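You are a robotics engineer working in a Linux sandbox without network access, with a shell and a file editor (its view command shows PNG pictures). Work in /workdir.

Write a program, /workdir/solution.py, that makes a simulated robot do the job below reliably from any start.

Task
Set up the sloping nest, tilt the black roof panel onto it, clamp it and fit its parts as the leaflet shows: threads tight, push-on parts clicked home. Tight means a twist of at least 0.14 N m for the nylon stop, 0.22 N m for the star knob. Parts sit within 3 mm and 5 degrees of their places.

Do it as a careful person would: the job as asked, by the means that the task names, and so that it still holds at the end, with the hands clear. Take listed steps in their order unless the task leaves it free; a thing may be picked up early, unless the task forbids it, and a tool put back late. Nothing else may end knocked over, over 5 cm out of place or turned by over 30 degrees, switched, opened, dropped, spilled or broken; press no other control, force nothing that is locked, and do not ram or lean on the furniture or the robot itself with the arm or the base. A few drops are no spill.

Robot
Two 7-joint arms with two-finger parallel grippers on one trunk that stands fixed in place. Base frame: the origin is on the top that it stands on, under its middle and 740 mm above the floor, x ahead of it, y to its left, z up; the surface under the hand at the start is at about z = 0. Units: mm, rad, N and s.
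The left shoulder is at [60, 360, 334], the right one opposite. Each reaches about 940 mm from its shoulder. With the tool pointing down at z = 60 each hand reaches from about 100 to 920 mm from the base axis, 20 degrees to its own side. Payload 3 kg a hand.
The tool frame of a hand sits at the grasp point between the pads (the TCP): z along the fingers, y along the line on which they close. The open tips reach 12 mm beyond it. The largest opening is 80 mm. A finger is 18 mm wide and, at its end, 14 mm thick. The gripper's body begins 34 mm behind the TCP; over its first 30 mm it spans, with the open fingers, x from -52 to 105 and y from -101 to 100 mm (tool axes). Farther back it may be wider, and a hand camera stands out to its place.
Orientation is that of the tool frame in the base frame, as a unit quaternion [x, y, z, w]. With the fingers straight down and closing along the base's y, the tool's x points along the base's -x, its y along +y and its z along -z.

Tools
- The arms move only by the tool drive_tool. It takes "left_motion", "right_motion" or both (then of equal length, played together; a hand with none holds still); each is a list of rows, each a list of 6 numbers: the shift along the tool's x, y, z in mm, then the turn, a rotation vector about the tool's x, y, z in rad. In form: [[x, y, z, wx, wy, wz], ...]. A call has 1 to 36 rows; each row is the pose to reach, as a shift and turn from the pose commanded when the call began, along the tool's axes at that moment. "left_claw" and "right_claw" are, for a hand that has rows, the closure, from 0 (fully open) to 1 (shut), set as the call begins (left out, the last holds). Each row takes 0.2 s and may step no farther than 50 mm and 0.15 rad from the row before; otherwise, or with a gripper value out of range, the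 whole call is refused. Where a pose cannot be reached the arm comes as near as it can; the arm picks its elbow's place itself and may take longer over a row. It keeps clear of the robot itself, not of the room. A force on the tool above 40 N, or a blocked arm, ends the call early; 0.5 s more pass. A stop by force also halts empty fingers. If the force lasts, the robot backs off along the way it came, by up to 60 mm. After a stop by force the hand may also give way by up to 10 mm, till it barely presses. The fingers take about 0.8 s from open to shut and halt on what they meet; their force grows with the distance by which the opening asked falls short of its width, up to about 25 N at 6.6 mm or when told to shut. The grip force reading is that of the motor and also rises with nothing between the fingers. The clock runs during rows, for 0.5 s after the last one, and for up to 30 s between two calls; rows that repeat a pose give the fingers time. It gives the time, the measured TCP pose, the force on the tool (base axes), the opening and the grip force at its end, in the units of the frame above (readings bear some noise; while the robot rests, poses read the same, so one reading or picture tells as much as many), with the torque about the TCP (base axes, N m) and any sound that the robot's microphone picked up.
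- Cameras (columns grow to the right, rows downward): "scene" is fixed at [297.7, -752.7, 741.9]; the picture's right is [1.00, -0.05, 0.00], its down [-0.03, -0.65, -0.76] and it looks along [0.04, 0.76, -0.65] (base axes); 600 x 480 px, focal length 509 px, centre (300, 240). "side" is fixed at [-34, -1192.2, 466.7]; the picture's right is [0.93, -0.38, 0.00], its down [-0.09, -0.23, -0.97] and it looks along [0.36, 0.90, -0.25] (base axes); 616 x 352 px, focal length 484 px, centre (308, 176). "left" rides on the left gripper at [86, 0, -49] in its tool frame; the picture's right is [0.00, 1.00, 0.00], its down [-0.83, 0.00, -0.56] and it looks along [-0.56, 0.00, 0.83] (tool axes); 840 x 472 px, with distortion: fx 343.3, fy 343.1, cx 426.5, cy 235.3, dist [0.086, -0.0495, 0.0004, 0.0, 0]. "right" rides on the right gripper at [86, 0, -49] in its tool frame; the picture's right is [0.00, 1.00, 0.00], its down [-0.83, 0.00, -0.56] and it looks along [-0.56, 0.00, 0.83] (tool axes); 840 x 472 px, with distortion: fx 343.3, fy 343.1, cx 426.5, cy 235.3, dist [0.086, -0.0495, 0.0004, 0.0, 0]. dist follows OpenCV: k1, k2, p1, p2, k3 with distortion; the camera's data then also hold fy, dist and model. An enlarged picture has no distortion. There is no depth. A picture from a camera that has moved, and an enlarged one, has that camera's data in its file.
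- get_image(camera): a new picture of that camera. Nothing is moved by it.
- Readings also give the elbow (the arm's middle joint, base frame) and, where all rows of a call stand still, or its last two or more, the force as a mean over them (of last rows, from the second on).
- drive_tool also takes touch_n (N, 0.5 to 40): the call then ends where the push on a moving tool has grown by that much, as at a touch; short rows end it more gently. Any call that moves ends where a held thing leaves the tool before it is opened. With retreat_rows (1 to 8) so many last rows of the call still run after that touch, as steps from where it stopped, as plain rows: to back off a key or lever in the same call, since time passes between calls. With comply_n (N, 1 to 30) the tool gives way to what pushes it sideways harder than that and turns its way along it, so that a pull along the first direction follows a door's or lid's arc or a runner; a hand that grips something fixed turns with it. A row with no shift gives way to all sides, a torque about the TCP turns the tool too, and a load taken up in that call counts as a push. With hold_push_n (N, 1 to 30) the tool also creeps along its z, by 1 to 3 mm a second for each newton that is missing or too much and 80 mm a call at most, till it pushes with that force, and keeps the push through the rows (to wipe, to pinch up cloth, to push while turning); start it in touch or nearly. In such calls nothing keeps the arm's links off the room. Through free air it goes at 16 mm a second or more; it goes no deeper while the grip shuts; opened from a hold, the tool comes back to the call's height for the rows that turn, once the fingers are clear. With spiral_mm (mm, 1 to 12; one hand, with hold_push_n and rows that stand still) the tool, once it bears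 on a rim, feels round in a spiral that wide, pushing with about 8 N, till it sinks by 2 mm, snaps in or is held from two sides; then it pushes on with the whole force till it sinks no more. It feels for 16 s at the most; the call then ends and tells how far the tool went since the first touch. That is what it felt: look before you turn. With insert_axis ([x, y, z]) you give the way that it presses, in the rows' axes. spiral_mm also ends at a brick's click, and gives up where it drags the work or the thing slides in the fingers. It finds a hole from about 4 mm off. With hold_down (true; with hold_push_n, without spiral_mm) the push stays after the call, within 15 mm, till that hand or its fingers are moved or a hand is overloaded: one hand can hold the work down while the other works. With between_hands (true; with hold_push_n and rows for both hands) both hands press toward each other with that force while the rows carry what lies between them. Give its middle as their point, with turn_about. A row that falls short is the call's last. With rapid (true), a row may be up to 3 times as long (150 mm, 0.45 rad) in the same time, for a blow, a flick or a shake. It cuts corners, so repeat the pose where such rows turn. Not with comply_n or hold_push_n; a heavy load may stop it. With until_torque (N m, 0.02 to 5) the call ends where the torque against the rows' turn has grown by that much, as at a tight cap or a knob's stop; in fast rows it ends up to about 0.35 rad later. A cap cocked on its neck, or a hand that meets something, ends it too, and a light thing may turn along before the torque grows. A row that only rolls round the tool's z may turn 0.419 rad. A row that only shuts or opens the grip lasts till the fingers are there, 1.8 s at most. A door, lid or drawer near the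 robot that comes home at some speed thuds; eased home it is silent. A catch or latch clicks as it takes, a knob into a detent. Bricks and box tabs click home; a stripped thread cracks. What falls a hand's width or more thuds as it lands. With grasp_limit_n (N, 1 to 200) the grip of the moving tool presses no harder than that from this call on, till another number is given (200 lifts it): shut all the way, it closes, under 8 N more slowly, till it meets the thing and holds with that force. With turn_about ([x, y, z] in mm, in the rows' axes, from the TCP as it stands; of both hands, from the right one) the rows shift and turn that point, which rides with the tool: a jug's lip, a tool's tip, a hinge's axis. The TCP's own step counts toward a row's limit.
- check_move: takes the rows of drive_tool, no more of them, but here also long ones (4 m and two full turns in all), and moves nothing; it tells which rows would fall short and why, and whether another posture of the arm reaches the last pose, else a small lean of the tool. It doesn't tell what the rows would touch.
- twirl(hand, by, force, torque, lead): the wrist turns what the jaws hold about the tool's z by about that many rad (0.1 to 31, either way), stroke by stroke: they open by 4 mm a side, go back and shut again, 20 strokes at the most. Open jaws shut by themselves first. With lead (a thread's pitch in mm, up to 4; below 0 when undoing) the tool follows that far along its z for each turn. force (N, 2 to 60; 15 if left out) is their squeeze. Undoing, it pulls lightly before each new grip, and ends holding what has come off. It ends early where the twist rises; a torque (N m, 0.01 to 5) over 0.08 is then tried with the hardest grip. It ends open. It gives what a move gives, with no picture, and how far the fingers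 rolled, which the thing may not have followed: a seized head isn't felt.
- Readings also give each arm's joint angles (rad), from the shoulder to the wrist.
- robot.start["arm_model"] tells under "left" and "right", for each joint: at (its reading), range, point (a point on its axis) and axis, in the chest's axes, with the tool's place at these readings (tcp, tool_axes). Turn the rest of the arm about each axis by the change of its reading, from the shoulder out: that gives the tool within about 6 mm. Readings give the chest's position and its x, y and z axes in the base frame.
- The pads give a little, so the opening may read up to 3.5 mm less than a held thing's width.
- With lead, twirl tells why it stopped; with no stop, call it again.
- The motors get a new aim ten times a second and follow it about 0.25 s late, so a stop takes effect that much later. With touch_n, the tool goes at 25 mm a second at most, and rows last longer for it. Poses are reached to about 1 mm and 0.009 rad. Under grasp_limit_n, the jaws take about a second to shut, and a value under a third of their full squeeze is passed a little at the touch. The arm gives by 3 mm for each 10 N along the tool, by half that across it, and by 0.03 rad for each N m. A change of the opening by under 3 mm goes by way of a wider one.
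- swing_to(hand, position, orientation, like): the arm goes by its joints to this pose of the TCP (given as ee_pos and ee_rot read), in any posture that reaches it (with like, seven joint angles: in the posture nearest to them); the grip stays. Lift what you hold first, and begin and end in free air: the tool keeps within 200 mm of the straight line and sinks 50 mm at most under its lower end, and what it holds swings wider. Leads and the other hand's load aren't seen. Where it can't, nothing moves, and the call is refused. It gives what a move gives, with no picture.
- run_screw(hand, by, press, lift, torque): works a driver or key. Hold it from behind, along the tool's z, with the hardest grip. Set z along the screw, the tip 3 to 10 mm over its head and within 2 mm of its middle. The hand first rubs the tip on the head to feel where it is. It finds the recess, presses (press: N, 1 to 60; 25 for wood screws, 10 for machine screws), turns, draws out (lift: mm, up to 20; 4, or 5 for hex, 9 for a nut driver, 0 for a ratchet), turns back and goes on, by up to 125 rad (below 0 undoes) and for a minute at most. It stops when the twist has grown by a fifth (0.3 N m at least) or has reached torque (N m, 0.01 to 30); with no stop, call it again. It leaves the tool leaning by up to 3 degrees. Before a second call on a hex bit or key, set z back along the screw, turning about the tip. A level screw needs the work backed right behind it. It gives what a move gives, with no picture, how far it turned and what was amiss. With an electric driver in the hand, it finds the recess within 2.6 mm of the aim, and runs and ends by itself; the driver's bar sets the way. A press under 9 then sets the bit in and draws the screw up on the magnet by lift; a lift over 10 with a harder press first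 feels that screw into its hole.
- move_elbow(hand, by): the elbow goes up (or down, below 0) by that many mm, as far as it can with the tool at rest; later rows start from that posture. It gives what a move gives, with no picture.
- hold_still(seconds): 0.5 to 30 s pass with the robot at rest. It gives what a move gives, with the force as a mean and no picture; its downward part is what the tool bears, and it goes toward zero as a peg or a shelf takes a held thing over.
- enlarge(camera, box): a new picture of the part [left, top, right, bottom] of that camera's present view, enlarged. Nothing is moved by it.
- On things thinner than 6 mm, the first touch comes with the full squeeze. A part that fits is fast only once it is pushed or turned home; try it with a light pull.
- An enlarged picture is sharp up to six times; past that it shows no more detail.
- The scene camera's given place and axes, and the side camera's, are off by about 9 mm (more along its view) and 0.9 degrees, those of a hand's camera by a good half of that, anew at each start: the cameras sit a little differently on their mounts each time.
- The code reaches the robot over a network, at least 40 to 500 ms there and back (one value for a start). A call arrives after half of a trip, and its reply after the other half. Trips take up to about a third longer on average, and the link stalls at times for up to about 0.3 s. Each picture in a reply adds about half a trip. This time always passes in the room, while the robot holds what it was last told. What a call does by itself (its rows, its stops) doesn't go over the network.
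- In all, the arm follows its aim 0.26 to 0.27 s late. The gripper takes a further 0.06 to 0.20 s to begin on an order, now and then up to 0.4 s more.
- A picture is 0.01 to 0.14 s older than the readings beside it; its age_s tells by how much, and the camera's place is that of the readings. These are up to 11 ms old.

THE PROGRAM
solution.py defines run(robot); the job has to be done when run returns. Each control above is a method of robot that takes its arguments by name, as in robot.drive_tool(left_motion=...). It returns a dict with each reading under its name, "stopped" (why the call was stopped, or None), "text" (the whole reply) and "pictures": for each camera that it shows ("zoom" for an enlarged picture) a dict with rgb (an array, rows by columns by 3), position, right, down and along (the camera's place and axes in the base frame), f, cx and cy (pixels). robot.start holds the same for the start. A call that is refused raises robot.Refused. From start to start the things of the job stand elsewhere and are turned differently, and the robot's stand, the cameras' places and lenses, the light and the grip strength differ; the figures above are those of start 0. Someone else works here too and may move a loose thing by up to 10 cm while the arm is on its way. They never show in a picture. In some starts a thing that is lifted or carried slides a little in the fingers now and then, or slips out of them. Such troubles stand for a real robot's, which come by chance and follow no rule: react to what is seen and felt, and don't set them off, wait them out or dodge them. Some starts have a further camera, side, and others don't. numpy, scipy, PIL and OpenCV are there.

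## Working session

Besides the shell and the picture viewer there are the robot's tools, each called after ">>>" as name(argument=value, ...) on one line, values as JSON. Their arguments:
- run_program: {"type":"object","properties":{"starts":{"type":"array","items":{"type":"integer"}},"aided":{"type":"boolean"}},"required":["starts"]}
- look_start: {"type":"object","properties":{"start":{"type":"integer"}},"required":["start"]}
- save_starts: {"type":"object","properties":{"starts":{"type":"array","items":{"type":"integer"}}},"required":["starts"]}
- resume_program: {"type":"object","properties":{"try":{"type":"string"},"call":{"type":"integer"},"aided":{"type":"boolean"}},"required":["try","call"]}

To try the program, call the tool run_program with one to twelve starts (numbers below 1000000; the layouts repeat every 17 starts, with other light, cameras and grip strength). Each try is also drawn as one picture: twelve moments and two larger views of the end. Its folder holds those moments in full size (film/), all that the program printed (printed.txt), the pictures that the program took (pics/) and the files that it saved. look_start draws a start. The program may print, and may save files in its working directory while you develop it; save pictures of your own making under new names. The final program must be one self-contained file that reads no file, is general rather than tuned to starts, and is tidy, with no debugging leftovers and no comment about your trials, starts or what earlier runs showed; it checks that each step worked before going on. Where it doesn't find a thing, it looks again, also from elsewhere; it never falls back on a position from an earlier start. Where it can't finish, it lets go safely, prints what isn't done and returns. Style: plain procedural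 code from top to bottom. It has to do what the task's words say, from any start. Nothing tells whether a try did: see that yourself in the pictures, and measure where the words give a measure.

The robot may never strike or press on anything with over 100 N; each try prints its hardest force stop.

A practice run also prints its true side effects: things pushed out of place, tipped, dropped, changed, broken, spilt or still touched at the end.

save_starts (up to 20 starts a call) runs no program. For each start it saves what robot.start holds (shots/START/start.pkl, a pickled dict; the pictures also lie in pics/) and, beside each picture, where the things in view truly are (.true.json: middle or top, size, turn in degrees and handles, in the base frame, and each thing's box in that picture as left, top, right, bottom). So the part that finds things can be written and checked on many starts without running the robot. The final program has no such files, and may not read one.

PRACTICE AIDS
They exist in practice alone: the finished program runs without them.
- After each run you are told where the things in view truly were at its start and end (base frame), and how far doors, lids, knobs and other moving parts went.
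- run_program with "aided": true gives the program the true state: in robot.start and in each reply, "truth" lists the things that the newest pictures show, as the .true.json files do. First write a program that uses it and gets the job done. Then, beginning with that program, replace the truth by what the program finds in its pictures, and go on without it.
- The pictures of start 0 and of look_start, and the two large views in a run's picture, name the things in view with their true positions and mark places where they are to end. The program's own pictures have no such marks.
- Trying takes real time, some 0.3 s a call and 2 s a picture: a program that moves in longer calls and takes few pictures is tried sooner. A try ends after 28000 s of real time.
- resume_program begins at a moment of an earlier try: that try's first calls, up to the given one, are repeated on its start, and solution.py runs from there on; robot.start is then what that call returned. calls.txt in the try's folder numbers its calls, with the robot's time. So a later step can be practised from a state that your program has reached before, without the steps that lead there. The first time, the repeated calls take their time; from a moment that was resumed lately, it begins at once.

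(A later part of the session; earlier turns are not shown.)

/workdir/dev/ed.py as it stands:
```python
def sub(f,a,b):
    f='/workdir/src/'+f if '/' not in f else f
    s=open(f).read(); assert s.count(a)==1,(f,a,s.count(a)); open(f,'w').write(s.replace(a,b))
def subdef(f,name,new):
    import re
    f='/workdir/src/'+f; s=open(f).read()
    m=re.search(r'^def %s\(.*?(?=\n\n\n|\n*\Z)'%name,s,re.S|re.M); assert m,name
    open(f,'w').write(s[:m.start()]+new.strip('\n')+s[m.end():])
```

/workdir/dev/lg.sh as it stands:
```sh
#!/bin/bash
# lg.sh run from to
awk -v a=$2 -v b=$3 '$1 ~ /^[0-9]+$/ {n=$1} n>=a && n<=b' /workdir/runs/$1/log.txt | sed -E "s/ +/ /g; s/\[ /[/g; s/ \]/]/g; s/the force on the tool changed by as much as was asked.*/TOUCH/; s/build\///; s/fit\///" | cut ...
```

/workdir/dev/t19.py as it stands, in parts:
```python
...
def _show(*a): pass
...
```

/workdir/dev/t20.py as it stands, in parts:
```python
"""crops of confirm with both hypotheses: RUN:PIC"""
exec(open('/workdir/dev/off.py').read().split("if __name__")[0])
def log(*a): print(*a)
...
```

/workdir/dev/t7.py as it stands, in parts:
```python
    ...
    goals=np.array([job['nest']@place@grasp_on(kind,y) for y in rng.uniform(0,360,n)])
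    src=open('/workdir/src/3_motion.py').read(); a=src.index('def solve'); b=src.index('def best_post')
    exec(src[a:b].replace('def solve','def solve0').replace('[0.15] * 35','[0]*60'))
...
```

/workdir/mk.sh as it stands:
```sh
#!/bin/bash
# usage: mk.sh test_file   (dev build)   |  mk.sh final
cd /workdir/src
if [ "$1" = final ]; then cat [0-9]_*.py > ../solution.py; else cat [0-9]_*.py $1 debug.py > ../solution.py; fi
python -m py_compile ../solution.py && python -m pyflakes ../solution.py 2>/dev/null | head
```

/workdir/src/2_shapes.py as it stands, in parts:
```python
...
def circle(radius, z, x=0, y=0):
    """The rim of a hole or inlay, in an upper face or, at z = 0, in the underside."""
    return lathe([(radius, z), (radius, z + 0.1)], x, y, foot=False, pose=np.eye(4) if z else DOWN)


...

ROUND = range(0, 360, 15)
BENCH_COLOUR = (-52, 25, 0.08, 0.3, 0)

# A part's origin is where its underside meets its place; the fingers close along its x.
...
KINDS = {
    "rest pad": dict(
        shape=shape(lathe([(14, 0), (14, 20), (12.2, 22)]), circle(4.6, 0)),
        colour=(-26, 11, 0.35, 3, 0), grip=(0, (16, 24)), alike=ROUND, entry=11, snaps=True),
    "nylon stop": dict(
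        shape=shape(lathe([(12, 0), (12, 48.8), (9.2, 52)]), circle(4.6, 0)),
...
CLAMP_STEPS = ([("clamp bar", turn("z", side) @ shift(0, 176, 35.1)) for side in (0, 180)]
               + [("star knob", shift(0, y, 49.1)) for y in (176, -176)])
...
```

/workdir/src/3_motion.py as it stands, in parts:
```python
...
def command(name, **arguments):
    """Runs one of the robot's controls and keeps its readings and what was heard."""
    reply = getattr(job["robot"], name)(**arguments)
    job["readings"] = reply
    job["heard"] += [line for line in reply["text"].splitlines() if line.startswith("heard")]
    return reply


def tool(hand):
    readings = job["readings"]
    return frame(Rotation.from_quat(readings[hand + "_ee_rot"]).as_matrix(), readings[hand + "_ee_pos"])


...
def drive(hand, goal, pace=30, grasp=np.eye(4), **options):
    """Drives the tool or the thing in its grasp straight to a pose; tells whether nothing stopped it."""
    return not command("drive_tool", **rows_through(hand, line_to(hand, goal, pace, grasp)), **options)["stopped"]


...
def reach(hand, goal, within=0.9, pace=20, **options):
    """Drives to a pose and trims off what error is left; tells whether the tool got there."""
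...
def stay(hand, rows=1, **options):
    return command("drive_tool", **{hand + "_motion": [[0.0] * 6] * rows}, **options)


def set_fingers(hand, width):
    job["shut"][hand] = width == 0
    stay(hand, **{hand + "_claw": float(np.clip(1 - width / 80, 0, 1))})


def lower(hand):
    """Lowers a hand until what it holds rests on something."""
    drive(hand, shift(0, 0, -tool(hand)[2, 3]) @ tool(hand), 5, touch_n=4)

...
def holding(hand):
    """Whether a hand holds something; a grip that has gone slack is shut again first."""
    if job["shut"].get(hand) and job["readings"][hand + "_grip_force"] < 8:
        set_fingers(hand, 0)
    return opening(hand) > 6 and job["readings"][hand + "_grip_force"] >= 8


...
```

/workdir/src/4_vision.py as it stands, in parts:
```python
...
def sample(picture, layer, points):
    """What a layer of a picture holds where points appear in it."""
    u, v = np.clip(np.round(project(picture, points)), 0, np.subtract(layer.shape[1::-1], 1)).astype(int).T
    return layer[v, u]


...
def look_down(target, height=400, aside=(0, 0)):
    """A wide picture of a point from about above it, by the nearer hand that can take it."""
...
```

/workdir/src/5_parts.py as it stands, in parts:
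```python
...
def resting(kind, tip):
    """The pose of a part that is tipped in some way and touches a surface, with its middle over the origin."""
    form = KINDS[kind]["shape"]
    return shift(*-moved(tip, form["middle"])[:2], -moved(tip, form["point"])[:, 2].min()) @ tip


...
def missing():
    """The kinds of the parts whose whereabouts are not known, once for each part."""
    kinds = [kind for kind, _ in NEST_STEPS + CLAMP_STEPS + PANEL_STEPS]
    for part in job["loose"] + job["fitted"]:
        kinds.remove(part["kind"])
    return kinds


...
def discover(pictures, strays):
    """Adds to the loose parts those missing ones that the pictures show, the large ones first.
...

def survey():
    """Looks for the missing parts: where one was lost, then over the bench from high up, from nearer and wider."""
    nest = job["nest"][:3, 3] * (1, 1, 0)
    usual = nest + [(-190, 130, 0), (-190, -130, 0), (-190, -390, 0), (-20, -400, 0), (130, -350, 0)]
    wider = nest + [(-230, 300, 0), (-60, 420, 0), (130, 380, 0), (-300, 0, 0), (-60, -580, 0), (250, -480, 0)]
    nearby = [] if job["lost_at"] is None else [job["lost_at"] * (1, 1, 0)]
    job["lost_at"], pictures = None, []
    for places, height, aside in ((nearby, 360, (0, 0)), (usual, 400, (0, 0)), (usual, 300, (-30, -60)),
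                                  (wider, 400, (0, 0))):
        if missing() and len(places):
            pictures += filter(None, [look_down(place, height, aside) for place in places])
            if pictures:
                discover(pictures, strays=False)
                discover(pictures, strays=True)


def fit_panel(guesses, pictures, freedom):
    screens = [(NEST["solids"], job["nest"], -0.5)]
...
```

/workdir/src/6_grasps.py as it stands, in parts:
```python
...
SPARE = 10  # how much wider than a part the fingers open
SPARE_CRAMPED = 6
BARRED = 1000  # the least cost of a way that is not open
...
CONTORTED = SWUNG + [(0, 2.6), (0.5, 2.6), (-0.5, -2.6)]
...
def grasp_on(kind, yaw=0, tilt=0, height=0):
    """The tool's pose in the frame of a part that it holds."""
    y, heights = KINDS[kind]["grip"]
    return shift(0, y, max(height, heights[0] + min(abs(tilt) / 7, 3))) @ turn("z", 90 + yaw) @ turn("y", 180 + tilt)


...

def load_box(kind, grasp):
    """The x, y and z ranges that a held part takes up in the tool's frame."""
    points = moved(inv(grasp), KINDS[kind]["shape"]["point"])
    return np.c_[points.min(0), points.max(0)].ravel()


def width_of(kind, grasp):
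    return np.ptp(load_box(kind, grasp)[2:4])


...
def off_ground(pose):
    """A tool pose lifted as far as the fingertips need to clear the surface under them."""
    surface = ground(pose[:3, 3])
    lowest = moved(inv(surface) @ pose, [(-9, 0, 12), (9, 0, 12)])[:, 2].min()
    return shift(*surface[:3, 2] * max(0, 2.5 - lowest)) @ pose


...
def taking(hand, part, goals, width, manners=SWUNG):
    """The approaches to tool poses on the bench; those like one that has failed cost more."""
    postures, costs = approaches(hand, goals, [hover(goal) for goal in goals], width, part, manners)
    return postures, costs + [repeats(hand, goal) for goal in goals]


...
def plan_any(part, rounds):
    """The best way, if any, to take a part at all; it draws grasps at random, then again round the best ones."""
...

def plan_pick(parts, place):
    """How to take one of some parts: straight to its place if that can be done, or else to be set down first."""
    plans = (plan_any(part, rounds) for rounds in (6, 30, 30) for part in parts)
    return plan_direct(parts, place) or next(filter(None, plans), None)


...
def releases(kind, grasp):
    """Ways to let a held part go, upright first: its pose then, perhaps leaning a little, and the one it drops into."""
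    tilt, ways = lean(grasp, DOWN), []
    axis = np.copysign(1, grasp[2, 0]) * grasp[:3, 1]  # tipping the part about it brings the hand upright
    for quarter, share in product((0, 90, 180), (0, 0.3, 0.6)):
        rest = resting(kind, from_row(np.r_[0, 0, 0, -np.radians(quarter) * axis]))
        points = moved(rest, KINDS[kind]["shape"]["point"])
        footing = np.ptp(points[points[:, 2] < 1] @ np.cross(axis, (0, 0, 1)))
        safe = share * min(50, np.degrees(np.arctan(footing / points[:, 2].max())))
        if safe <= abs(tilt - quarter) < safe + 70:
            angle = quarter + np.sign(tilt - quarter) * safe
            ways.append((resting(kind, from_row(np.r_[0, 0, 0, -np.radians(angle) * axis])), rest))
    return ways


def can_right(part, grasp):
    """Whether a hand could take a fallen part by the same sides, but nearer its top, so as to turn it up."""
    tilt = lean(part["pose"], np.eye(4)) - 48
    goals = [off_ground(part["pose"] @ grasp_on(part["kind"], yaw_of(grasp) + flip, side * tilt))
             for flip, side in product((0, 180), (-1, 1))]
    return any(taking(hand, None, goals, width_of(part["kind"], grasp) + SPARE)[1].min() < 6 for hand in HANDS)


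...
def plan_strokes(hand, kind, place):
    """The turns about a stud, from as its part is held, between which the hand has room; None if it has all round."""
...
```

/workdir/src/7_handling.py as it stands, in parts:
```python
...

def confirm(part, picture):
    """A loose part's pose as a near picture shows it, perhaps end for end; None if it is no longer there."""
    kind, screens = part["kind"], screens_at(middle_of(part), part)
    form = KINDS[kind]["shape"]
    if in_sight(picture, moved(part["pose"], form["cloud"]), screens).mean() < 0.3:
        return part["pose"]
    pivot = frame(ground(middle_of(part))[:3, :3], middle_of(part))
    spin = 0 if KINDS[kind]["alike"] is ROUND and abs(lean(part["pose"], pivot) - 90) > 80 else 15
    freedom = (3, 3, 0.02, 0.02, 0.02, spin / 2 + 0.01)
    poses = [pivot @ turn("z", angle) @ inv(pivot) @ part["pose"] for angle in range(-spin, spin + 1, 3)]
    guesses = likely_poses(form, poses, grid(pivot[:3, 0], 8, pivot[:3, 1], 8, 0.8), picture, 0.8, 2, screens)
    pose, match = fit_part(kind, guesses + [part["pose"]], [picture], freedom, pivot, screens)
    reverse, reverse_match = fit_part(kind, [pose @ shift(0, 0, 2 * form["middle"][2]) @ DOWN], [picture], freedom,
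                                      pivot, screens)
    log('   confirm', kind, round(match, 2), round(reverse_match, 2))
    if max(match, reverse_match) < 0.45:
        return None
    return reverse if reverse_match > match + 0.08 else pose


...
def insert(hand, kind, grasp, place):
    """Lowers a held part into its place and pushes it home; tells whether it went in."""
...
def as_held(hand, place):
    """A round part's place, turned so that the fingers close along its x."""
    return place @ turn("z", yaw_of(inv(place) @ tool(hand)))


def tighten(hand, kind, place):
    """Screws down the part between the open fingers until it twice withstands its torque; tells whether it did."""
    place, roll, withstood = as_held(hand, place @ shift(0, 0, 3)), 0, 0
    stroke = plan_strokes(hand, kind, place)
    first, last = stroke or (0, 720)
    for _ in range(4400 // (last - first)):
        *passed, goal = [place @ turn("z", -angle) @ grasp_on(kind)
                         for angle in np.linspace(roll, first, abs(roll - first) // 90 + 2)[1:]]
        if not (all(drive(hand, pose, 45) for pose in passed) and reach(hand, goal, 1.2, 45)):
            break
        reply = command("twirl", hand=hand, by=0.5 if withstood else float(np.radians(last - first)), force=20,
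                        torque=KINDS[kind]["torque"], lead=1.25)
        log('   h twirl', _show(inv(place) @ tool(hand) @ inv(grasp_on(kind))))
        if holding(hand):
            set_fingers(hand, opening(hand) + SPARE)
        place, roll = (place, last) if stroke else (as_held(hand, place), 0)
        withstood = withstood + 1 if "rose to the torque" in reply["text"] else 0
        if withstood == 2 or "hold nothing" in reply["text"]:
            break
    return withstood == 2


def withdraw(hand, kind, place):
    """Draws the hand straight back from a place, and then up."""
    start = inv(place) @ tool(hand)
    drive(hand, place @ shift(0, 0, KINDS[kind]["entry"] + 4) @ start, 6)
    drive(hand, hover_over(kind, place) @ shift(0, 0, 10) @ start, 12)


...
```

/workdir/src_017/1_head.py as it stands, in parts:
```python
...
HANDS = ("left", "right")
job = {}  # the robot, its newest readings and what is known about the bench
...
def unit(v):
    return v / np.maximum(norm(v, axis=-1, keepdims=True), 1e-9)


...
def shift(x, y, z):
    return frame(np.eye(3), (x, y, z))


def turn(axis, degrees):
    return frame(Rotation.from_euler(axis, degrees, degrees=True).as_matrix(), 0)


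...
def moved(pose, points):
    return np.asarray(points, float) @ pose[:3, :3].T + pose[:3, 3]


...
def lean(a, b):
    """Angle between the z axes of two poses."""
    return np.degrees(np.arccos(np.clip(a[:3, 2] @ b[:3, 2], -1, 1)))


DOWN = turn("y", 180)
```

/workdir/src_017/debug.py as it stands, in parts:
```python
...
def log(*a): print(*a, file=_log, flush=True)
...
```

```bash
cd /workdir && cat mkr.sh; cat src/t_x.py; cat dev/ed.py; grep -n "PIC" runs/018_start2/log.txt | awk -F'[: ]' '$2>440 && $2<510'; sed -n 480,488p runs/018_start2/calls.txt | cut -c1-200
```

```text
#!/bin/bash
# usage: mkr.sh test_file run picture_number   (dev build that resumes with the job's state at that picture)
cd /workdir && ./mk.sh $1 && python - "$2" "$3" <<'PY'
import sys,pickle,base64,zlib
d=pickle.load(open('runs/%s/p%03d.pkl'%(sys.argv[1],int(sys.argv[2])),'rb'))
j={k:v for k,v in d['job'].items()}
st=pickle.load(open('shots/0/start.pkl','rb'))
open('solution.py','a').write('''
def restore(robot):
    import base64,zlib
    job.update(pickle.loads(zlib.decompress(base64.b64decode(%r)))); job['robot']=robot; _n[1]=%d
    command('hold_still',seconds=0.5)
'''%(base64.b64encode(zlib.compress(pickle.dumps(j))),d['call']))
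print('resume at call',d['call'],d['stack'])
PY
TRACE=['fit_panel','plan_direct','plan_any','plan_strokes','confirm','discover']
def run(robot):
    restore(robot); job['lens']={h:dict(f=343,cx=426,cy=235,size=(840,472)) for h in HANDS}; job['lost_at']=None
    place_panel()
    for kind,place in CLAMP_STEPS: fit(kind,job['nest']@place)
    view_panel()
    for kind,place in PANEL_STEPS: fit(kind,job['panel']@place)
    view_panel()
    for hand in HANDS: make_room(hand,shift(900,0,0))
def sub(f,a,b):
    f='/workdir/src/'+f if '/' not in f else f
    s=open(f).read(); assert s.count(a)==1,(f,a,s.count(a)); open(f,'w').write(s.replace(a,b))
def subdef(f,name,new):
    import re
    f='/workdir/src/'+f; s=open(f).read()
    m=re.search(r'^def %s\(.*?(?=\n\n\n|\n*\Z)'%name,s,re.S|re.M); assert m,name
    open(f,'w').write(s[:m.start()]+new.strip('\n')+s[m.end():])
563:455 PIC 68 survey/survey/look_down/look
571:461 PIC 69 fit/fit/pick/pick
586:474 PIC 70 fit/fit/fasten/in_hand
622:500 PIC 71 build/fit/fit
626:503 PIC 72 fit/nest_views/look_down/look
629:506 PIC 73 fit/nest_views/look_down/look
480 1137.1 s drive_tool
481 1138.8 s drive_tool
482 1140.1 s drive_tool
483 1141.0 s drive_tool
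484 1148.4 s twirl
485 1149.9 s drive_tool
486 1151.8 s twirl
487 1153.4 s drive_tool
488 1154.3 s drive_tool
```

```bash
cd /workdir && cat > /tmp/e1.py <<'EOF'
import sys; sys.path.insert(0,'/workdir/dev')
from ed import *
subdef('3_motion.py','set_fingers','''
def set_fingers(hand, width):
    """Opens or shuts the fingers; a jolt halts them, so the order is then given again."""
    job["shut"][hand] = width == 0
    for _ in range(3):
        if not stay(hand, **{hand + "_claw": float(np.clip(1 - width / 80, 0, 1))})["stopped"]:
            break
''')
subdef('7_handling.py','tighten','''
def tighten(hand, kind, place):
    """Screws down the part under the open fingers until it twice withstands its torque; tells whether it did."""
    spec, place, roll, turns, jolts, withstood = KINDS[kind], as_held(hand, place), 0, 0, 0, 0
    stroke = plan_strokes(hand, kind, place @ shift(0, 0, 3))
    first, last = stroke or (0, 720)
    while withstood < 2 and turns < 12 and jolts < 12:
        height = max(1, spec["entry"] - 4 - PITCH * turns) + 2 * (jolts % 3)
        *passed, goal = [place @ shift(0, 0, height) @ turn("z", -angle) @ grasp_on(kind)
                         for angle in np.linspace(roll, first, abs(roll - first) // 90 + 2)[1:]]
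        if not (all(drive(hand, pose, 45) for pose in passed) and reach(hand, goal, 1.2, 45)):
            break
        text = command("twirl", hand=hand, by=0.5 if withstood else float(np.radians(last - first)), force=20,
                       torque=spec["torque"], lead=PITCH)["text"]
        log('   h twirl', _show(inv(place) @ tool(hand) @ inv(grasp_on(kind))))
        if "hold nothing" in text:
            break
        if "passed its limit" in text or holding(hand):
            set_fingers(hand, width_of(kind, grasp_on(kind)) + SPARE)
            jolts += 1
        else:
            turns += (last - first) / 360
        place, roll = (place, last) if stroke else (as_held(hand, place), 0)
        withstood = withstood + 1 if "rose to the torque" in text else 0
    return withstood == 2
''')
sub('2_shapes.py','ROUND = range(0, 360, 15)\n','ROUND = range(0, 360, 15)\nPITCH = 1.25  # of the studs\' threads\n')
EOF
python /tmp/e1.py
cat > src/t_x.py <<'EOF'
TRACE=['plan_strokes']
def run(robot):
    restore(robot)
    hand='left'; kind='star knob'; place=job['nest']@CLAMP_STEPS[2][1]
    print(list(robot.start.keys()))
    set_fingers(hand,41.5)
    print(tighten(hand,kind,place)); withdraw(hand,kind,place)
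EOF
./mkr.sh t_x.py 018_start2 70
```

```text
resume at call 474 fit/fit/fasten/in_hand
```

>>> resume_program(try="018_start2", call=484)

```text
start 2: the program ran to its end; ended at 1251 s after 11 calls; force stops 1, the hardest at 40 N; side effects: none; picture: runs/019_start2/film.png
truly, at the start (base frame, mm): black roof panel middle [395.0, 405.0, 46.0], turned 0.0 degrees; clamp bar middle [187.0, -177.0, 7.0], turned -100.0 degrees; rail slider middle [376.0, -323.0, 18.0], turned -103.0 degrees; clamp bar middle [191.0, -254.0, 7.0], turned -82.0 degrees; rail slider middle [298.0, -379.0, 18.0], turned -101.0 degrees; rest pad middle [295.0, 88.0, 11.0], turned -78.0 degrees; rest pad middle [267.0, 242.0, 11.0], turned -66.0 degrees; rest pad middle [210.0, 144.0, 11.0], turned -81.0 degrees; rest pad middle [259.0, 37.0, 11.0], turned -71.0 degrees; nylon stop middle [254.0, -36.0, 26.0], turned -57.0 degrees; nylon stop middle [197.0, -43.0, 26.0], turned -80.0 degrees; star knob middle [220.0, -98.0, 15.0], turned -68.0 degrees; rail buffer middle [302.0, -144.0, 17.0], turned -92.0 degrees; drain spout middle [477.0, -174.0, 17.0], turned -64.0 degrees; star knob middle [301.0, -248.0, 15.0], turned -69.0 degrees; rail buffer middle [389.0, -278.0, 17.0], turned -125.0 degrees
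truly, at the end (base frame, mm): black roof panel middle [411.0, 51.0, 145.0], turned -90.0 degrees; clamp bar middle [225.0, -180.0, 27.0], turned 78.0 degrees; rail slider middle [376.0, -323.0, 18.0], turned -103.0 degrees; clamp bar middle [408.0, -125.0, 148.0], turned -90.0 degrees; rail slider middle [298.0, -379.0, 18.0], turned -101.0 degrees; rest pad middle [473.0, -60.0, 157.0], turned -81.0 degrees; rest pad middle [304.0, 210.0, 14.0], turned 132.0 degrees; rest pad middle [369.0, 160.0, 97.0], turned -18.0 degrees; nylon stop middle [312.0, 120.0, 81.0], turned -25.0 degrees; nylon stop middle [177.0, 104.0, 12.0], turned -163.0 degrees; star knob middle [398.0, 226.0, 167.0], turned -90.0 degrees; rail buffer middle [302.0, -144.0, 17.0], turned -92.0 degrees; drain spout middle [477.0, -174.0, 17.0], turned -64.0 degrees; star knob middle [28.0, 70.0, 15.0], turned 156.0 degrees; rail buffer middle [389.0, -278.0, 17.0], turned -125.0 degrees; drain spout middle [377.0, -178.0, 17.0], turned -56.0 degrees
['stopped', 'text', 'time_s', 'left_ee_pos', 'left_ee_rot', 'left_contact_force', 'left_wrist_torque', 'left_width', 'left_grip_force', 'left_joint angles', 'left_elbow', 'right_ee_pos', 'right_ee_rot', 'right_contact_force', 'right_wrist_torque', 'right_width', 'right_grip_force', 'right_joint angles', 'right_elbow', 'chest position', 'chest axes', 'stops so far', 'fingers rolled', 'strokes', 'pictures', 'arm_model']
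True
```

```bash
cd /workdir; dev/lg.sh 019_start2 0 9999 260
```

```text
475 1078.3 restore r {'seconds': 0.5} [236.2 -948. 318.5] F [-0.1 0.1 0.9] M [0. 0. 0.] w 0.8 0.1 
476 1079.5 set_fingers/stay l {'left_claw': 0.48} [391.3 225.8 179.] F [0.6 0. 0.2] M [0.02 -0.04 -0.01] w 41.7 0.0 
 = plan_strokes None 0.1s
477 1080.6 tighten/reach/drive l [389.8 225.9 184.] F [-0.3 -0.1 -0.5] M [-0.02 0.01 0.05] w 41.7 0.1 
478 1132.2 tighten l {'by': 12.57, 'force': 20, 'torque': 0.3, 'lead': 1.25} [388.7 225.8 184.9] F [-0.1 -0.1 -0.3] M [-0.04 -0.02 -0.02] w 48.8 0.1 ['fingers rolled: 12.566', 'strokes: 5']
 h twirl <[0.1 -0.3 9.4] [-0.6 -0. -0.7]>
479 1133.1 tighten/reach/drive l [391.1 225.4 181.2] F [-0.4 -0.4 -0.5] M [0.01 -0. 0.01] w 48.8 0.2 
480 1185.5 tighten l {'by': 12.57, 'force': 20, 'torque': 0.3, 'lead': 1.25} [394.5 226.2 179.1] F [-0.3 0.1 -0.1] M [0. -0. -0.04] w 48.9 0.1 ['fingers rolled: 12.566', 'strokes: 5']
 h twirl <[-1.9 0.4 1.5] [-0.1 -0.2 -0.3]>
481 1186.4 tighten/reach/drive l [391.4 226. 179.] F [-0.6 0.2 0.1] M [-0.01 -0.03 0.01] w 48.9 0.1 
482 1234.8 tighten l {'by': 12.57, 'force': 20, 'torque': 0.3, 'lead': 1.25} [392.3 226. 177.2] F [-0.1 -0.1 -0.2] M [0.05 0.02 0.01] w 49.6 0.0 ['fingers rolled: 8.447', 'strokes: 5', 'stopped: the twist at the wrist rose to the torque asked for']
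 h twirl <[0.7 -0.5 1.] [-0.1 -0. 85.6]>
483 1247.7 tighten l {'by': 0.5, 'force': 20, 'torque': 0.3, 'lead': 1.25} [392.1 226. 176.7] F [0.8 -0.4 -0.9] M [0.01 -0.04 -0.02] w 52.0 0.0 ['fingers rolled: 0.017', 'strokes: 2', 'stopped: the twist at the wrist rose to the torque asked for']
 h twirl <[-0.5 -1.2 0.6] [-0.2 -0.3 -2.4]>
484 1249.0 withdraw/drive l [384.7 226.1 190.6] F [-0.3 0.2 -0.3] M [0.01 -0.02 0.02] w 52.0 0.0 
485 1250.5 withdraw/drive l [375.6 225.4 229.] F [-1.1 1.5 0.5] M [-0. -0. -0.04] w 52.0 0.1 
```

```bash
cd /workdir && python dev/ev.py '01[4-7]*' | grep -v NOTRAVEL | cut -c1-220; cat dev/t15.py; cat dev/off.py | head -50
```

```text
== 014_start0
229 d stop [272,-118,0,0,0,9] l c3.2: 300 place_panel/drive the force on the tool changed b; 304 place_panel/drive the held thing left the tool; t
786 d motor [596,-200,0,0,0,4] r c5.6: slid [0.3,0.6,-0.4,3.8,0.0,0.0]
819 d box [552,-342,0,0,0,26] r c3.8: 819 thud
== 014_start1
219 d stop [118,103,0,0,0,6] r c3.6: slid [-3.3,-0.9,12.1,0.6,-2.3,-0.0]; spiral
326 d stop [217,86,0,0,0,-1] r c2.9: 389 place_panel/drive the force on the tool changed b; 393 place_panel/drive the held thing left the tool; t; 393 thud
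412 d bar [203,-21,0,0,0,149] r c5.1: slid [0.2,-0.9,-4.7,0.1,0.2,0.1]; spiral
694 d buffer [319,-24,0,0,0,19] r c5.4: 701 fit/pick/drive the force on the tool changed b
902 d box [470,-220,0,0,0,10] r c4.0: 903 thud; 904 thud
== 014_start3
174 d stop [184,170,0,0,0,0] r c3.0: slid [-1.0,-0.4,-0.1,1.2,-4.5,-0.0]; spiral
234 d stop [196,35,0,0,0,1] r c2.9: 302 place_panel/drive the force on the tool changed b; 306 place_panel/drive the held thing left the tool; t; 306 thud
827 d box [514,-160,0,0,0,168] r c3.8: 827 thud
== 015_start0
== 016_start0
347 a bar [252,-317,0,0,0,-171] l c1.9: relay
543 d slider [306,-305,0,0,0,80] l c3.7: seen 0.64
== 017_start1
129 a pad [211,398,0,0,0,4] r c7.4: relay
171 a pad [220,304,0,0,0,-2] r c4.2: relay
331 d bar [203,-21,0,0,0,149] r c5.1: 345 down/look/travel/swing LEFT
356 a bar [138,-42,0,0,0,170] l c3.9: relay
408 a bar [164,15,11,-149,-90,0] r c5.9: relay
428 a bar [154,-4,11,-150,-90,0] r c5.9: relay
442 a bar [154,-4,11,-150,-90,0] r c6.0: relay
457 a bar [154,-4,11,-150,-90,0] r c5.9: relay
473 a bar [154,-4,11,-150,-90,0] r c5.8: relay
490 a bar [154,-4,11,-150,-90,0] r c6.0: relay
504 a bar [154,-4,11,-150,-90,0] r c5.8: relay
519 a bar [154,-4,11,-150,-90,0] l c5.8: relay
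539 a bar [154,-4,11,-150,-90,0] l c5.9: relay
553 a bar [154,-4,11,-150,-90,0] l c6.0: relay
568 a bar [153,-1,11,180,-90,0] l c5.9: relay
583 a bar [153,-1,11,180,-90,0] r c6.1: relay
602 a bar [154,-4,11,-150,-90,0] l c6.0: relay
621 a bar [153,-1,11,180,-90,0] r c5.8: relay
== 017_start106
273 a bar [212,-266,0,0,0,-161] l c2.1: relay
506 a spout [502,-156,0,0,0,-1] r c5.6: relay
== 017_start107
183 d stop [225,-127,0,0,0,11] l c3.2: slid [-1.1,-0.1,2.1,-0.0,5.3,-0.0]
243 a bar [228,-325,0,0,0,-174] l c2.0: relay
289 a bar [296,-109,0,0,0,156] l c5.9: relay
450 d slider [424,-375,0,0,0,69] r c3.9: 458 build/fit/pick/drive the held thing left the tool; t
462 d slider [412,-370,0,0,0,69] r c4.1: slid [-0.2,2.6,-0.6,5.6,0.1,-0.2]
483 d slider [345,-355,0,0,0,76] l c3.7: slid [-0.5,0.3,-3.7,-0.0,0.0,0.0]
== 017_start111
136 a pad [246,161,0,0,0,12] r c5.5: relay
203 d stop [248,114,0,0,0,10] r c5.4: 239 panel/set_fingers/stay the force on the tool passed it
518 a spout [407,-119,0,0,0,12] r c4.7: relay
== 017_start112
196 d stop [99,39,0,0,0,10] r c3.9: slid [-3.1,-0.0,0.9,-0.3,6.6,-0.0]; spiral
277 a bar [192,-280,0,0,0,-177] l c4.9: relay
== 017_start114
160 d pad [300,285,0,0,0,9] r c7.4: 167 build/fit/pick/drive the force on the tool changed b
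176 d pad [299,285,0,0,0,0] r c5.7: 185 build/fit/pick/drive the force on the tool changed b
194 a pad [299,285,0,0,0,10] l c6.0: relay
269 d stop [302,101,0,0,0,13] r c8.8: 275 build/fit/pick/drive the force on the tool changed b
281 a stop [302,101,0,0,0,15] r c5.5: relay
381 a bar [212,-211,0,0,0,178] l c3.4: relay
623 a motor [545,-127,0,0,0,22] r c5.9: relay
== 017_start116
138 a pad [220,410,0,0,0,11] r c8.0: 146 build/fit/pick/drive the force on the tool changed b
178 a pad [310,427,0,0,0,9] l c6.2: relay
302 d stop [189,121,0,0,0,0] r c2.9: slid [-0.5,-0.6,-0.4,-2.3,7.7,-0.1]
494 d buffer [343,-87,0,0,0,22] r c4.7: 506 fit/carry/travel/swing LEFT
557 a buffer [360,-80,8,34,90,0] r c5.6: relay
576 a buffer [143,-60,8,0,90,0] l c6.0: relay
597 a buffer [152,-45,8,60,90,0] l c5.6: relay
613 a buffer [152,-45,8,60,90,0] l c5.0: relay
651 d slider [295,-167,0,0,0,116] r c4.9: 663 down/look/travel/swing LEFT
== 017_start7
94 a pad [238,339,0,0,0,10] r c5.2: relay
131 a pad [201,414,0,0,0,9] r c10.7: 138 build/fit/pick/drive the force on the tool changed b
148 a pad [174,298,0,0,0,-1] r c5.5: 154 CANNOT ["right hand would fall short: row 4,5 (row 4: the arm would meet the robot's body; short by 4.0 mm and 0.0 rad; no clear posture reaches the last p
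155 a pad [174,298,0,0,0,-1] r c8.6: 160 CANNOT ["right hand would fall short: row 5 (row 5: the arm would meet the robot's body; short by 11.0 mm and 0.0 rad; another posture of the arm reaches th
161 a pad [174,298,0,0,0,-1] r c10.1: 165 CANNOT ["right hand would fall short: row 3,4,5 (row 3: the arm would meet the robot's body; short by 5.0 mm and 0.0 rad; no clear posture reaches the las
166 a pad [174,298,0,0,0,-1] r c7.4: relay
205 a pad [202,414,0,0,0,0] r c10.4: 212 build/fit/pick/drive the force on the tool changed b
221 a pad [202,413,0,0,0,0] r c11.4: relay
431 d knob [188,-147,0,0,0,31] r c5.0: spiral; spiral; spiral; relay
660 d spout [317,-26,0,0,0,1] r c5.4: 669 fit/pick/reach/drive the force on the tool changed b
"""fallen parts: how many regrasps until a direct plan"""
exec(open('/workdir/dev/t6.py').read().split("#MAIN")[0])
rng=np.random.default_rng(int(sys.argv[2]))
s=int(sys.argv[1])
for kind in (sys.argv[3:] or KINDS):
  for poses in attitudes(kind)[1:]:
    world(s); t0=time.time()
    allsteps=[(k,job['nest']@p) for k,p in NEST_STEPS+CLAMP_STEPS]+[(k,job['nest']@PANEL_PLACE@p) for k,p in PANEL_STEPS]
    for n,(k,place) in enumerate(allsteps):
        if n==6: job['panel']=job['nest']@PANEL_PLACE
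        if k==kind and (n==len(allsteps)-1 or allsteps[n+1][0]!=kind): break
        forget([p for p in job['loose'] if p['kind']==k][0]); job['fitted'].append(dict(kind=k,pose=place))
    part=[p for p in job['loose'] if p['kind']==kind][0]; cloud=surroundings(part)[0]; c=part['pose'][:2,3].copy()
    for _ in range(200):
        part['pose']=shift(*c+rng.normal(size=2)*35,0)@poses[rng.integers(len(poses))]
        if box_gaps([load_box(kind,np.eye(4))],moved(inv(part['pose']),cloud)).min()>12 and (np.abs(moved(NEST_RISE@inv(job['nest']),middle_of(part))[:2])>(135,220)).any(): break
    txt='%s %s:'%(kind.split()[-1],[int(x) for x in np.r_[part['pose'][:2,3],Rotation.from_matrix(poses[0][:3,:3]).as_rotvec(degrees=True)[:2]]])
    for k in range(6):
        parts=[p for p in job['loose'] if p['kind']==kind]
        plan=plan_pick(parts,place)
        if not plan: txt+='NOPICK'; break
        part,hand,grasp,q=(plan[k] for k in ('part','hand','grasp','posture'))
        txt+=go(hand,q,part['pose']@grasp,plan['width']); forget(part)
        txt+=' '+hand[0].upper()+'%.0f'%(lean(grasp,DOWN)*np.sign(grasp[2,0]))+'w%.0f(%.0f)'%(plan['width'],plan['cost'])
        if plan['direct']: txt+=' ok'; break
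        rest=plan_rest(hand,kind,grasp,place)
        if not rest: txt+='NOREST'; break
        txt+=go(hand,rest[2],rest[1],30,load_box(kind,grasp))
        txt+='>%.0f/%.0f'%(lean(rest[0]['pose'],np.eye(4)),lean(rest[1]@inv(grasp),np.eye(4))); job['loose'].append(rest[0])
    else: txt+=' FAIL'
    print(txt,'%.0fs'%(time.time()-t0),flush=True)
"""offline helpers: exec the src files, load saved pictures"""
import glob,pickle,os,sys,re,json
import numpy as np, cv2
np.set_printoptions(precision=2,suppress=True,linewidth=200)
import warnings; warnings.filterwarnings('ignore', message='Gimbal')
for _f in sorted(glob.glob('/workdir/src/[0-9]_*.py')):
    exec(compile(open(_f).read(),_f,'exec'))
def rundir(s):
    return s if os.path.isdir(s) else sorted(glob.glob('/workdir/runs/*'+s))[-1]
def pic(run,n,state=False):
    d=pickle.load(open('%s/p%03d.pkl'%(rundir(run),n),'rb'))
    d['rgb']=cv2.imdecode(d.pop('png'),1); d['n']=n
    if state: job.clear(); job.update(d['job'])
    return develop(d)
def npics(run): return len(glob.glob(rundir(run)+'/p???.pkl'))
def show(v):
    return '<%s %s>' % (v[:3, 3].round(1), Rotation.from_matrix(v[:3, :3]).as_euler('xyz', degrees=True).round(1))
def draw(p,items=(),text='',up=1):
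    im=p['rgb'][:,:,::-1].copy()
    if up!=1: im=cv2.resize(im,None,fx=up,fy=up,interpolation=cv2.INTER_CUBIC)
    for it in items:
        form,pose=it[:2]
        i,px,_=visible_edges(p,form,pose)
        for u,v in (px+0.5)*up-0.5: im[int(round(v)),int(round(u))]=(255,0,255) if len(it)<4 else it[3]
        if len(it)>2 and len(px): cv2.putText(im,it[2],tuple(int(x*up) for x in px.max(0)),0,0.4,(0,255,255),1)
    cv2.putText(im,str(p.get('n',''))+' '+text,(5,15),0,0.5,(0,255,255),1)
    return im
def montage(ims,cols,scale,out='/workdir/v/a.png'):
    ims=[cv2.resize(im,None,fx=scale,fy=scale,interpolation=cv2.INTER_AREA if scale<1 else cv2.INTER_CUBIC) if scale!=1 else im for im in ims]
    h=max(i.shape[0] for i in ims); w=max(i.shape[1] for i in ims)
    ims=[np.pad(i,((0,h-i.shape[0]),(0,w-i.shape[1]),(0,0))) for i in ims]
    while len(ims)%cols: ims.append(ims[0]*0)
    cv2.imwrite(out,np.vstack([np.hstack(ims[i:i+cols]) for i in range(0,len(ims),cols)]))
def parse(t):
    v=[float(x) for x in re.findall(r'-?\d+\.?\d*',re.search(r'<.*?>',t).group(0))]
    return frame(Rotation.from_euler('xyz',v[3:6],degrees=True).as_matrix(),v[:3])
def truth(start):
    out={}
    for f in glob.glob('/workdir/shots/%d/pics/*.true.json'%(start%17)):
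        for t in json.load(open(f))['things']: out[(t['name'],tuple(t['centre']))]=t
    return list(out.values())
if __name__=='__main__':
    run,cols,scale=sys.argv[1],int(sys.argv[2]),float(sys.argv[3])
    montage([draw(p,text=p['stack'][-50:]) for p in (pic(run,int(n)) for n in sys.argv[4:])],cols,scale)
```

```bash
cd /workdir && cat > /tmp/e2.py <<'EOF'
import sys; sys.path.insert(0,'/workdir/dev')
from ed import *
sub('6_grasps.py','''def plan_pick(parts, place):''','''def plan_endwise(part):
    """The best way, if any, to take a lying part by its two ends, as when it has rolled against something."""
    kind, pose, plans = part["kind"], part["pose"], []
    ways = [(pose @ shift(*KINDS[kind]["shape"]["middle"]) @ turn("xz", (side, roll)) @ shift(aside, 0, -back),
             (abs(aside) + back) / 4)
            for side, roll, aside, back in product((90, -90), range(0, 360, 6), (0, -3, 3, -6, 6), (2, 7))]
    ways = [(off_ground(goal), extra + lean(goal, DOWN) / 30) for goal, extra in ways if lean(goal, DOWN) < 58]
    width = np.ptp(KINDS[kind]["shape"]["point"][:, 2]) + SPARE_CRAMPED
    for hand in HANDS if ways else ():
        postures, costs = taking(hand, part, [goal for goal, _ in ways], width, CONTORTED)
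        costs += [extra for _, extra in ways]
        i = np.argmin(costs)
        if costs[i] < BARRED:
            plans.append(dict(part=part, hand=hand, grasp=inv(pose) @ ways[i][0], skew=np.eye(4), width=width,
                              posture=postures[i], direct=False, cost=costs[i]))
    return min(plans, key=lambda plan: plan["cost"], default=None)


def plan_pick(parts, place):''')
sub('6_grasps.py','plans = (plan_any(part, rounds) for rounds','plans = (plan_any(part, rounds) or plan_endwise(part) for rounds')
sub('6_grasps.py','''    tilt, ways = lean(grasp, DOWN), []
''','''    if by_the_ends(grasp):
        return [[resting(kind, DOWN @ inv(grasp))] * 2]
    tilt, ways = lean(grasp, DOWN), []
''')
sub('6_grasps.py','''def load_box(kind, grasp):''','''def by_the_ends(grasp):
    return abs(grasp[2, 1]) > 0.7


def load_box(kind, grasp):''')
sub('6_grasps.py','''    """Whether a hand could take a fallen part by the same sides, but nearer its top, so as to turn it up."""
    tilt = lean(part["pose"], np.eye(4)) - 48
''','''    """Whether a hand could take a part that is laid down from a grasp by its sides and near its top, to turn it up."""
    tilt, grasp = lean(part["pose"], np.eye(4)) - 48, grasp @ turn("z", 90 * by_the_ends(grasp))
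''')
subdef('5_parts.py','survey','''
def survey():
    """Looks for the missing parts: where one was lost, then over the bench from high up, from nearer and wider."""
    nest = job["nest"][:3, 3] * (1, 1, 0)
    usual = nest + [(-190, 130, 0), (-190, -130, 0), (-190, -390, 0), (-20, -400, 0), (130, -350, 0)]
    wider = nest + [(-230, 300, 0), (-60, 420, 0), (130, 380, 0), (-300, 0, 0), (-60, -580, 0), (250, -480, 0)]
    nearby = [] if job["lost_at"] is None else [job["lost_at"] * (1, 1, 0)]
    job["lost_at"], pictures = None, []
    for places, views in ((nearby, [(380, (-70, 60)), (240, (0, 0))]), (usual, [(400, (0, 0))]),
                          (usual, [(300, (-30, -60))]), (wider, [(400, (0, 0))])):
        if missing() and len(places):
            pictures += filter(None, [look_down(place, *view) for place, view in product(places, views)])
            if pictures and len(missing()) > 4:
                discover(pictures, strays=False)
            if pictures:
                discover(pictures, strays=True)
''')
sub('7_handling.py','''def confirm(part, picture):''','''def bore_seen(pose, picture):
    """Whether a picture shows a dark bore in a part's underside: 1 or -1, and 0 if that side faces away."""
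    if unit(moved(inv(pose), picture["eye"][:3, 3]))[2] > -0.3:
        return 0
    middle, rim = (np.median(sample(picture, picture["tone"], moved(pose, circle(r, 0)["corners"]))) for r in (2, 5.6))
    return 1 if rim - middle > 15 else -1


def confirm(part, picture):''')
sub('7_handling.py','''    return reverse if reverse_match > match + 0.08 else pose
''','''    if kind in ("rest pad", "nylon stop", "rail buffer"):  # their ends differ by little but the bore
        match += 0.4 * (bore_seen(pose, picture) - bore_seen(reverse, picture))
    return reverse if reverse_match > match + 0.08 else pose
''')
EOF
python /tmp/e2.py; grep -n -B6 "GAVE UP" runs/018*/log.txt | grep -E "GAVE|SURVEY|PIC" | cut -c1-220; cat dev/t6.py | head -60
```

```text
runs/018_start13/log.txt-178-154 PIC 32 build/fit/fit
runs/018_start13/log.txt:184:   GAVE UP a rest pad lies where no hand can take it
runs/018_start13/log.txt-1037-805 PIC 120 fit/fit/pick/pick
runs/018_start13/log.txt:1040:   GAVE UP a rail slider could not be fitted
runs/018_start13/log.txt-1300-988 PIC 153 fit/fit/pick/pick
runs/018_start13/log.txt:1303:   GAVE UP a drain spout could not be fitted
runs/018_start2/log.txt-191-166 PIC 32 build/fit/fit
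runs/018_start2/log.txt:197:   GAVE UP a rest pad lies where no hand can take it
runs/018_start2/log.txt:1163:   GAVE UP a star knob could not be fitted
runs/018_start3/log.txt-806-676 PIC 107 survey/survey/look_down/look
runs/018_start3/log.txt-809-679 PIC 108 survey/survey/look_down/look
runs/018_start3/log.txt-810-   SURVEY ['star knob'] 8s []
runs/018_start3/log.txt:812:   GAVE UP a star knob was not found
exec(open('/workdir/dev/off.py').read().split("if __name__")[0])
import time
base=pickle.load(open('/workdir/dev/job2.pkl','rb'))
PANEL_PLACE = shift(-0.7, 0, 27.8)
def world(s):
    f='/workdir/dev/job%d.pkl'%s
    if os.path.exists(f): job.update(pickle.load(open(f,'rb')))
    else:
        job.update(base); T=truth(s); c=[t for t in T if 'panel' in t['name']][0]['centre']
        job['nest']=shift(c[0]+35,c[1]-355,0)@NEST_RISE; job['panel']=shift(c[0],c[1],35)@turn('z',90)
        job['loose']=[dict(kind=t['name'],pose=shift(*t['centre'][:2],0)@turn('z',t['yaw']+{'clamp bar':-90,'star knob':30}.get(t['name'],0))) for t in T if t['name'] in KINDS]
    job.update(fitted=[],failed=[],dice=np.random.default_rng(0))
    for h in HANDS: job['readings'][h+'_joint angles']=parked(h,(900,0,0))[0]
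def go(hand,q,goal,w,load=None):
    job['readings'][hand+'_width']=w; t=''
    for h,p in ((other(hand),parked(other(hand),wrist_of(goal))[0]),(hand,q)):
        if np.abs(joints(h)-p).max()>(0.2 if h!=hand else 0):
            t0=time.time(); r=plan_route(h,p,load if h==hand else None); job['readings'][h+'_joint angles']=p
            t+='!NOROUTE'+h if r is None else '~%d/%.0fs'%(len(r),time.time()-t0) if len(r)>3 or time.time()-t0>3 else ''
    return t
#MAIN
for s in map(int,sys.argv[1:]):
    world(s)
    out=[]; t0=time.time()
    for steps in (NEST_STEPS,CLAMP_STEPS,PANEL_STEPS):
        if steps is CLAMP_STEPS: job['panel']=job['nest']@PANEL_PLACE
        for kind,place in steps:
            place=(job['panel'] if steps is PANEL_STEPS else job['nest'])@place
            txt=kind.split()[-1][:3]+':'
            for k in range(3):
                parts=[p for p in job['loose'] if p['kind']==kind]
                if not parts: break
                plan=plan_pick(parts,place); direct=plan and plan['direct']
                if not plan: txt+='NOPICK%s'%parts[0]['pose'][:2,3].round(); forget(parts[0]); break
                part,hand,grasp,q=(plan[k] for k in ('part','hand','grasp','posture'))
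                txt+=go(hand,q,part['pose']@grasp,plan['width']); forget(part)
                txt+=hand[0].upper()+('%.0f'%lean(grasp,DOWN) if lean(grasp,DOWN)>1 else '')+('(%.0f)'%plan['cost'] if plan['cost']>7 else '')+('f' if abs(q[4])>2 else '')
                if direct:
                    pl=[place@turn('z',a) for a in KINDS[kind]['alike']]; qs,c=placing(hand,kind,pl,[grasp]*len(pl)); i=c.argmin()
                    txt+=go(hand,qs[i],pl[i]@grasp,30,load_box(kind,grasp))
                    if 'torque' in KINDS[kind]:
                        y=np.degrees(np.arctan2(-grasp[1,1],-grasp[0,1])); st=plan_strokes(hand,kind,pl[i]@turn('z',y)@shift(0,0,5)); txt+='[%d,%d]'%st if st else ''
                    break
                rest=plan_rest(hand,kind,grasp,place)
                if not rest: txt+='NOREST'; break
                txt+=go(hand,rest[2],rest[1],30,load_box(kind,grasp))
                txt+=">%s"%rest[0]["pose"][:2,3].round().astype(int); job["loose"].append(rest[0])
            else: txt+='FAIL'
            if not re.fullmatch(r'...:([LR]\d*)?',txt): out.append(txt)
            job['fitted'].append(dict(kind=kind,pose=place))
    print(s,job['nest'][:2,3].round(),' '.join(out),'%.0fs'%(time.time()-t0),flush=True)
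```

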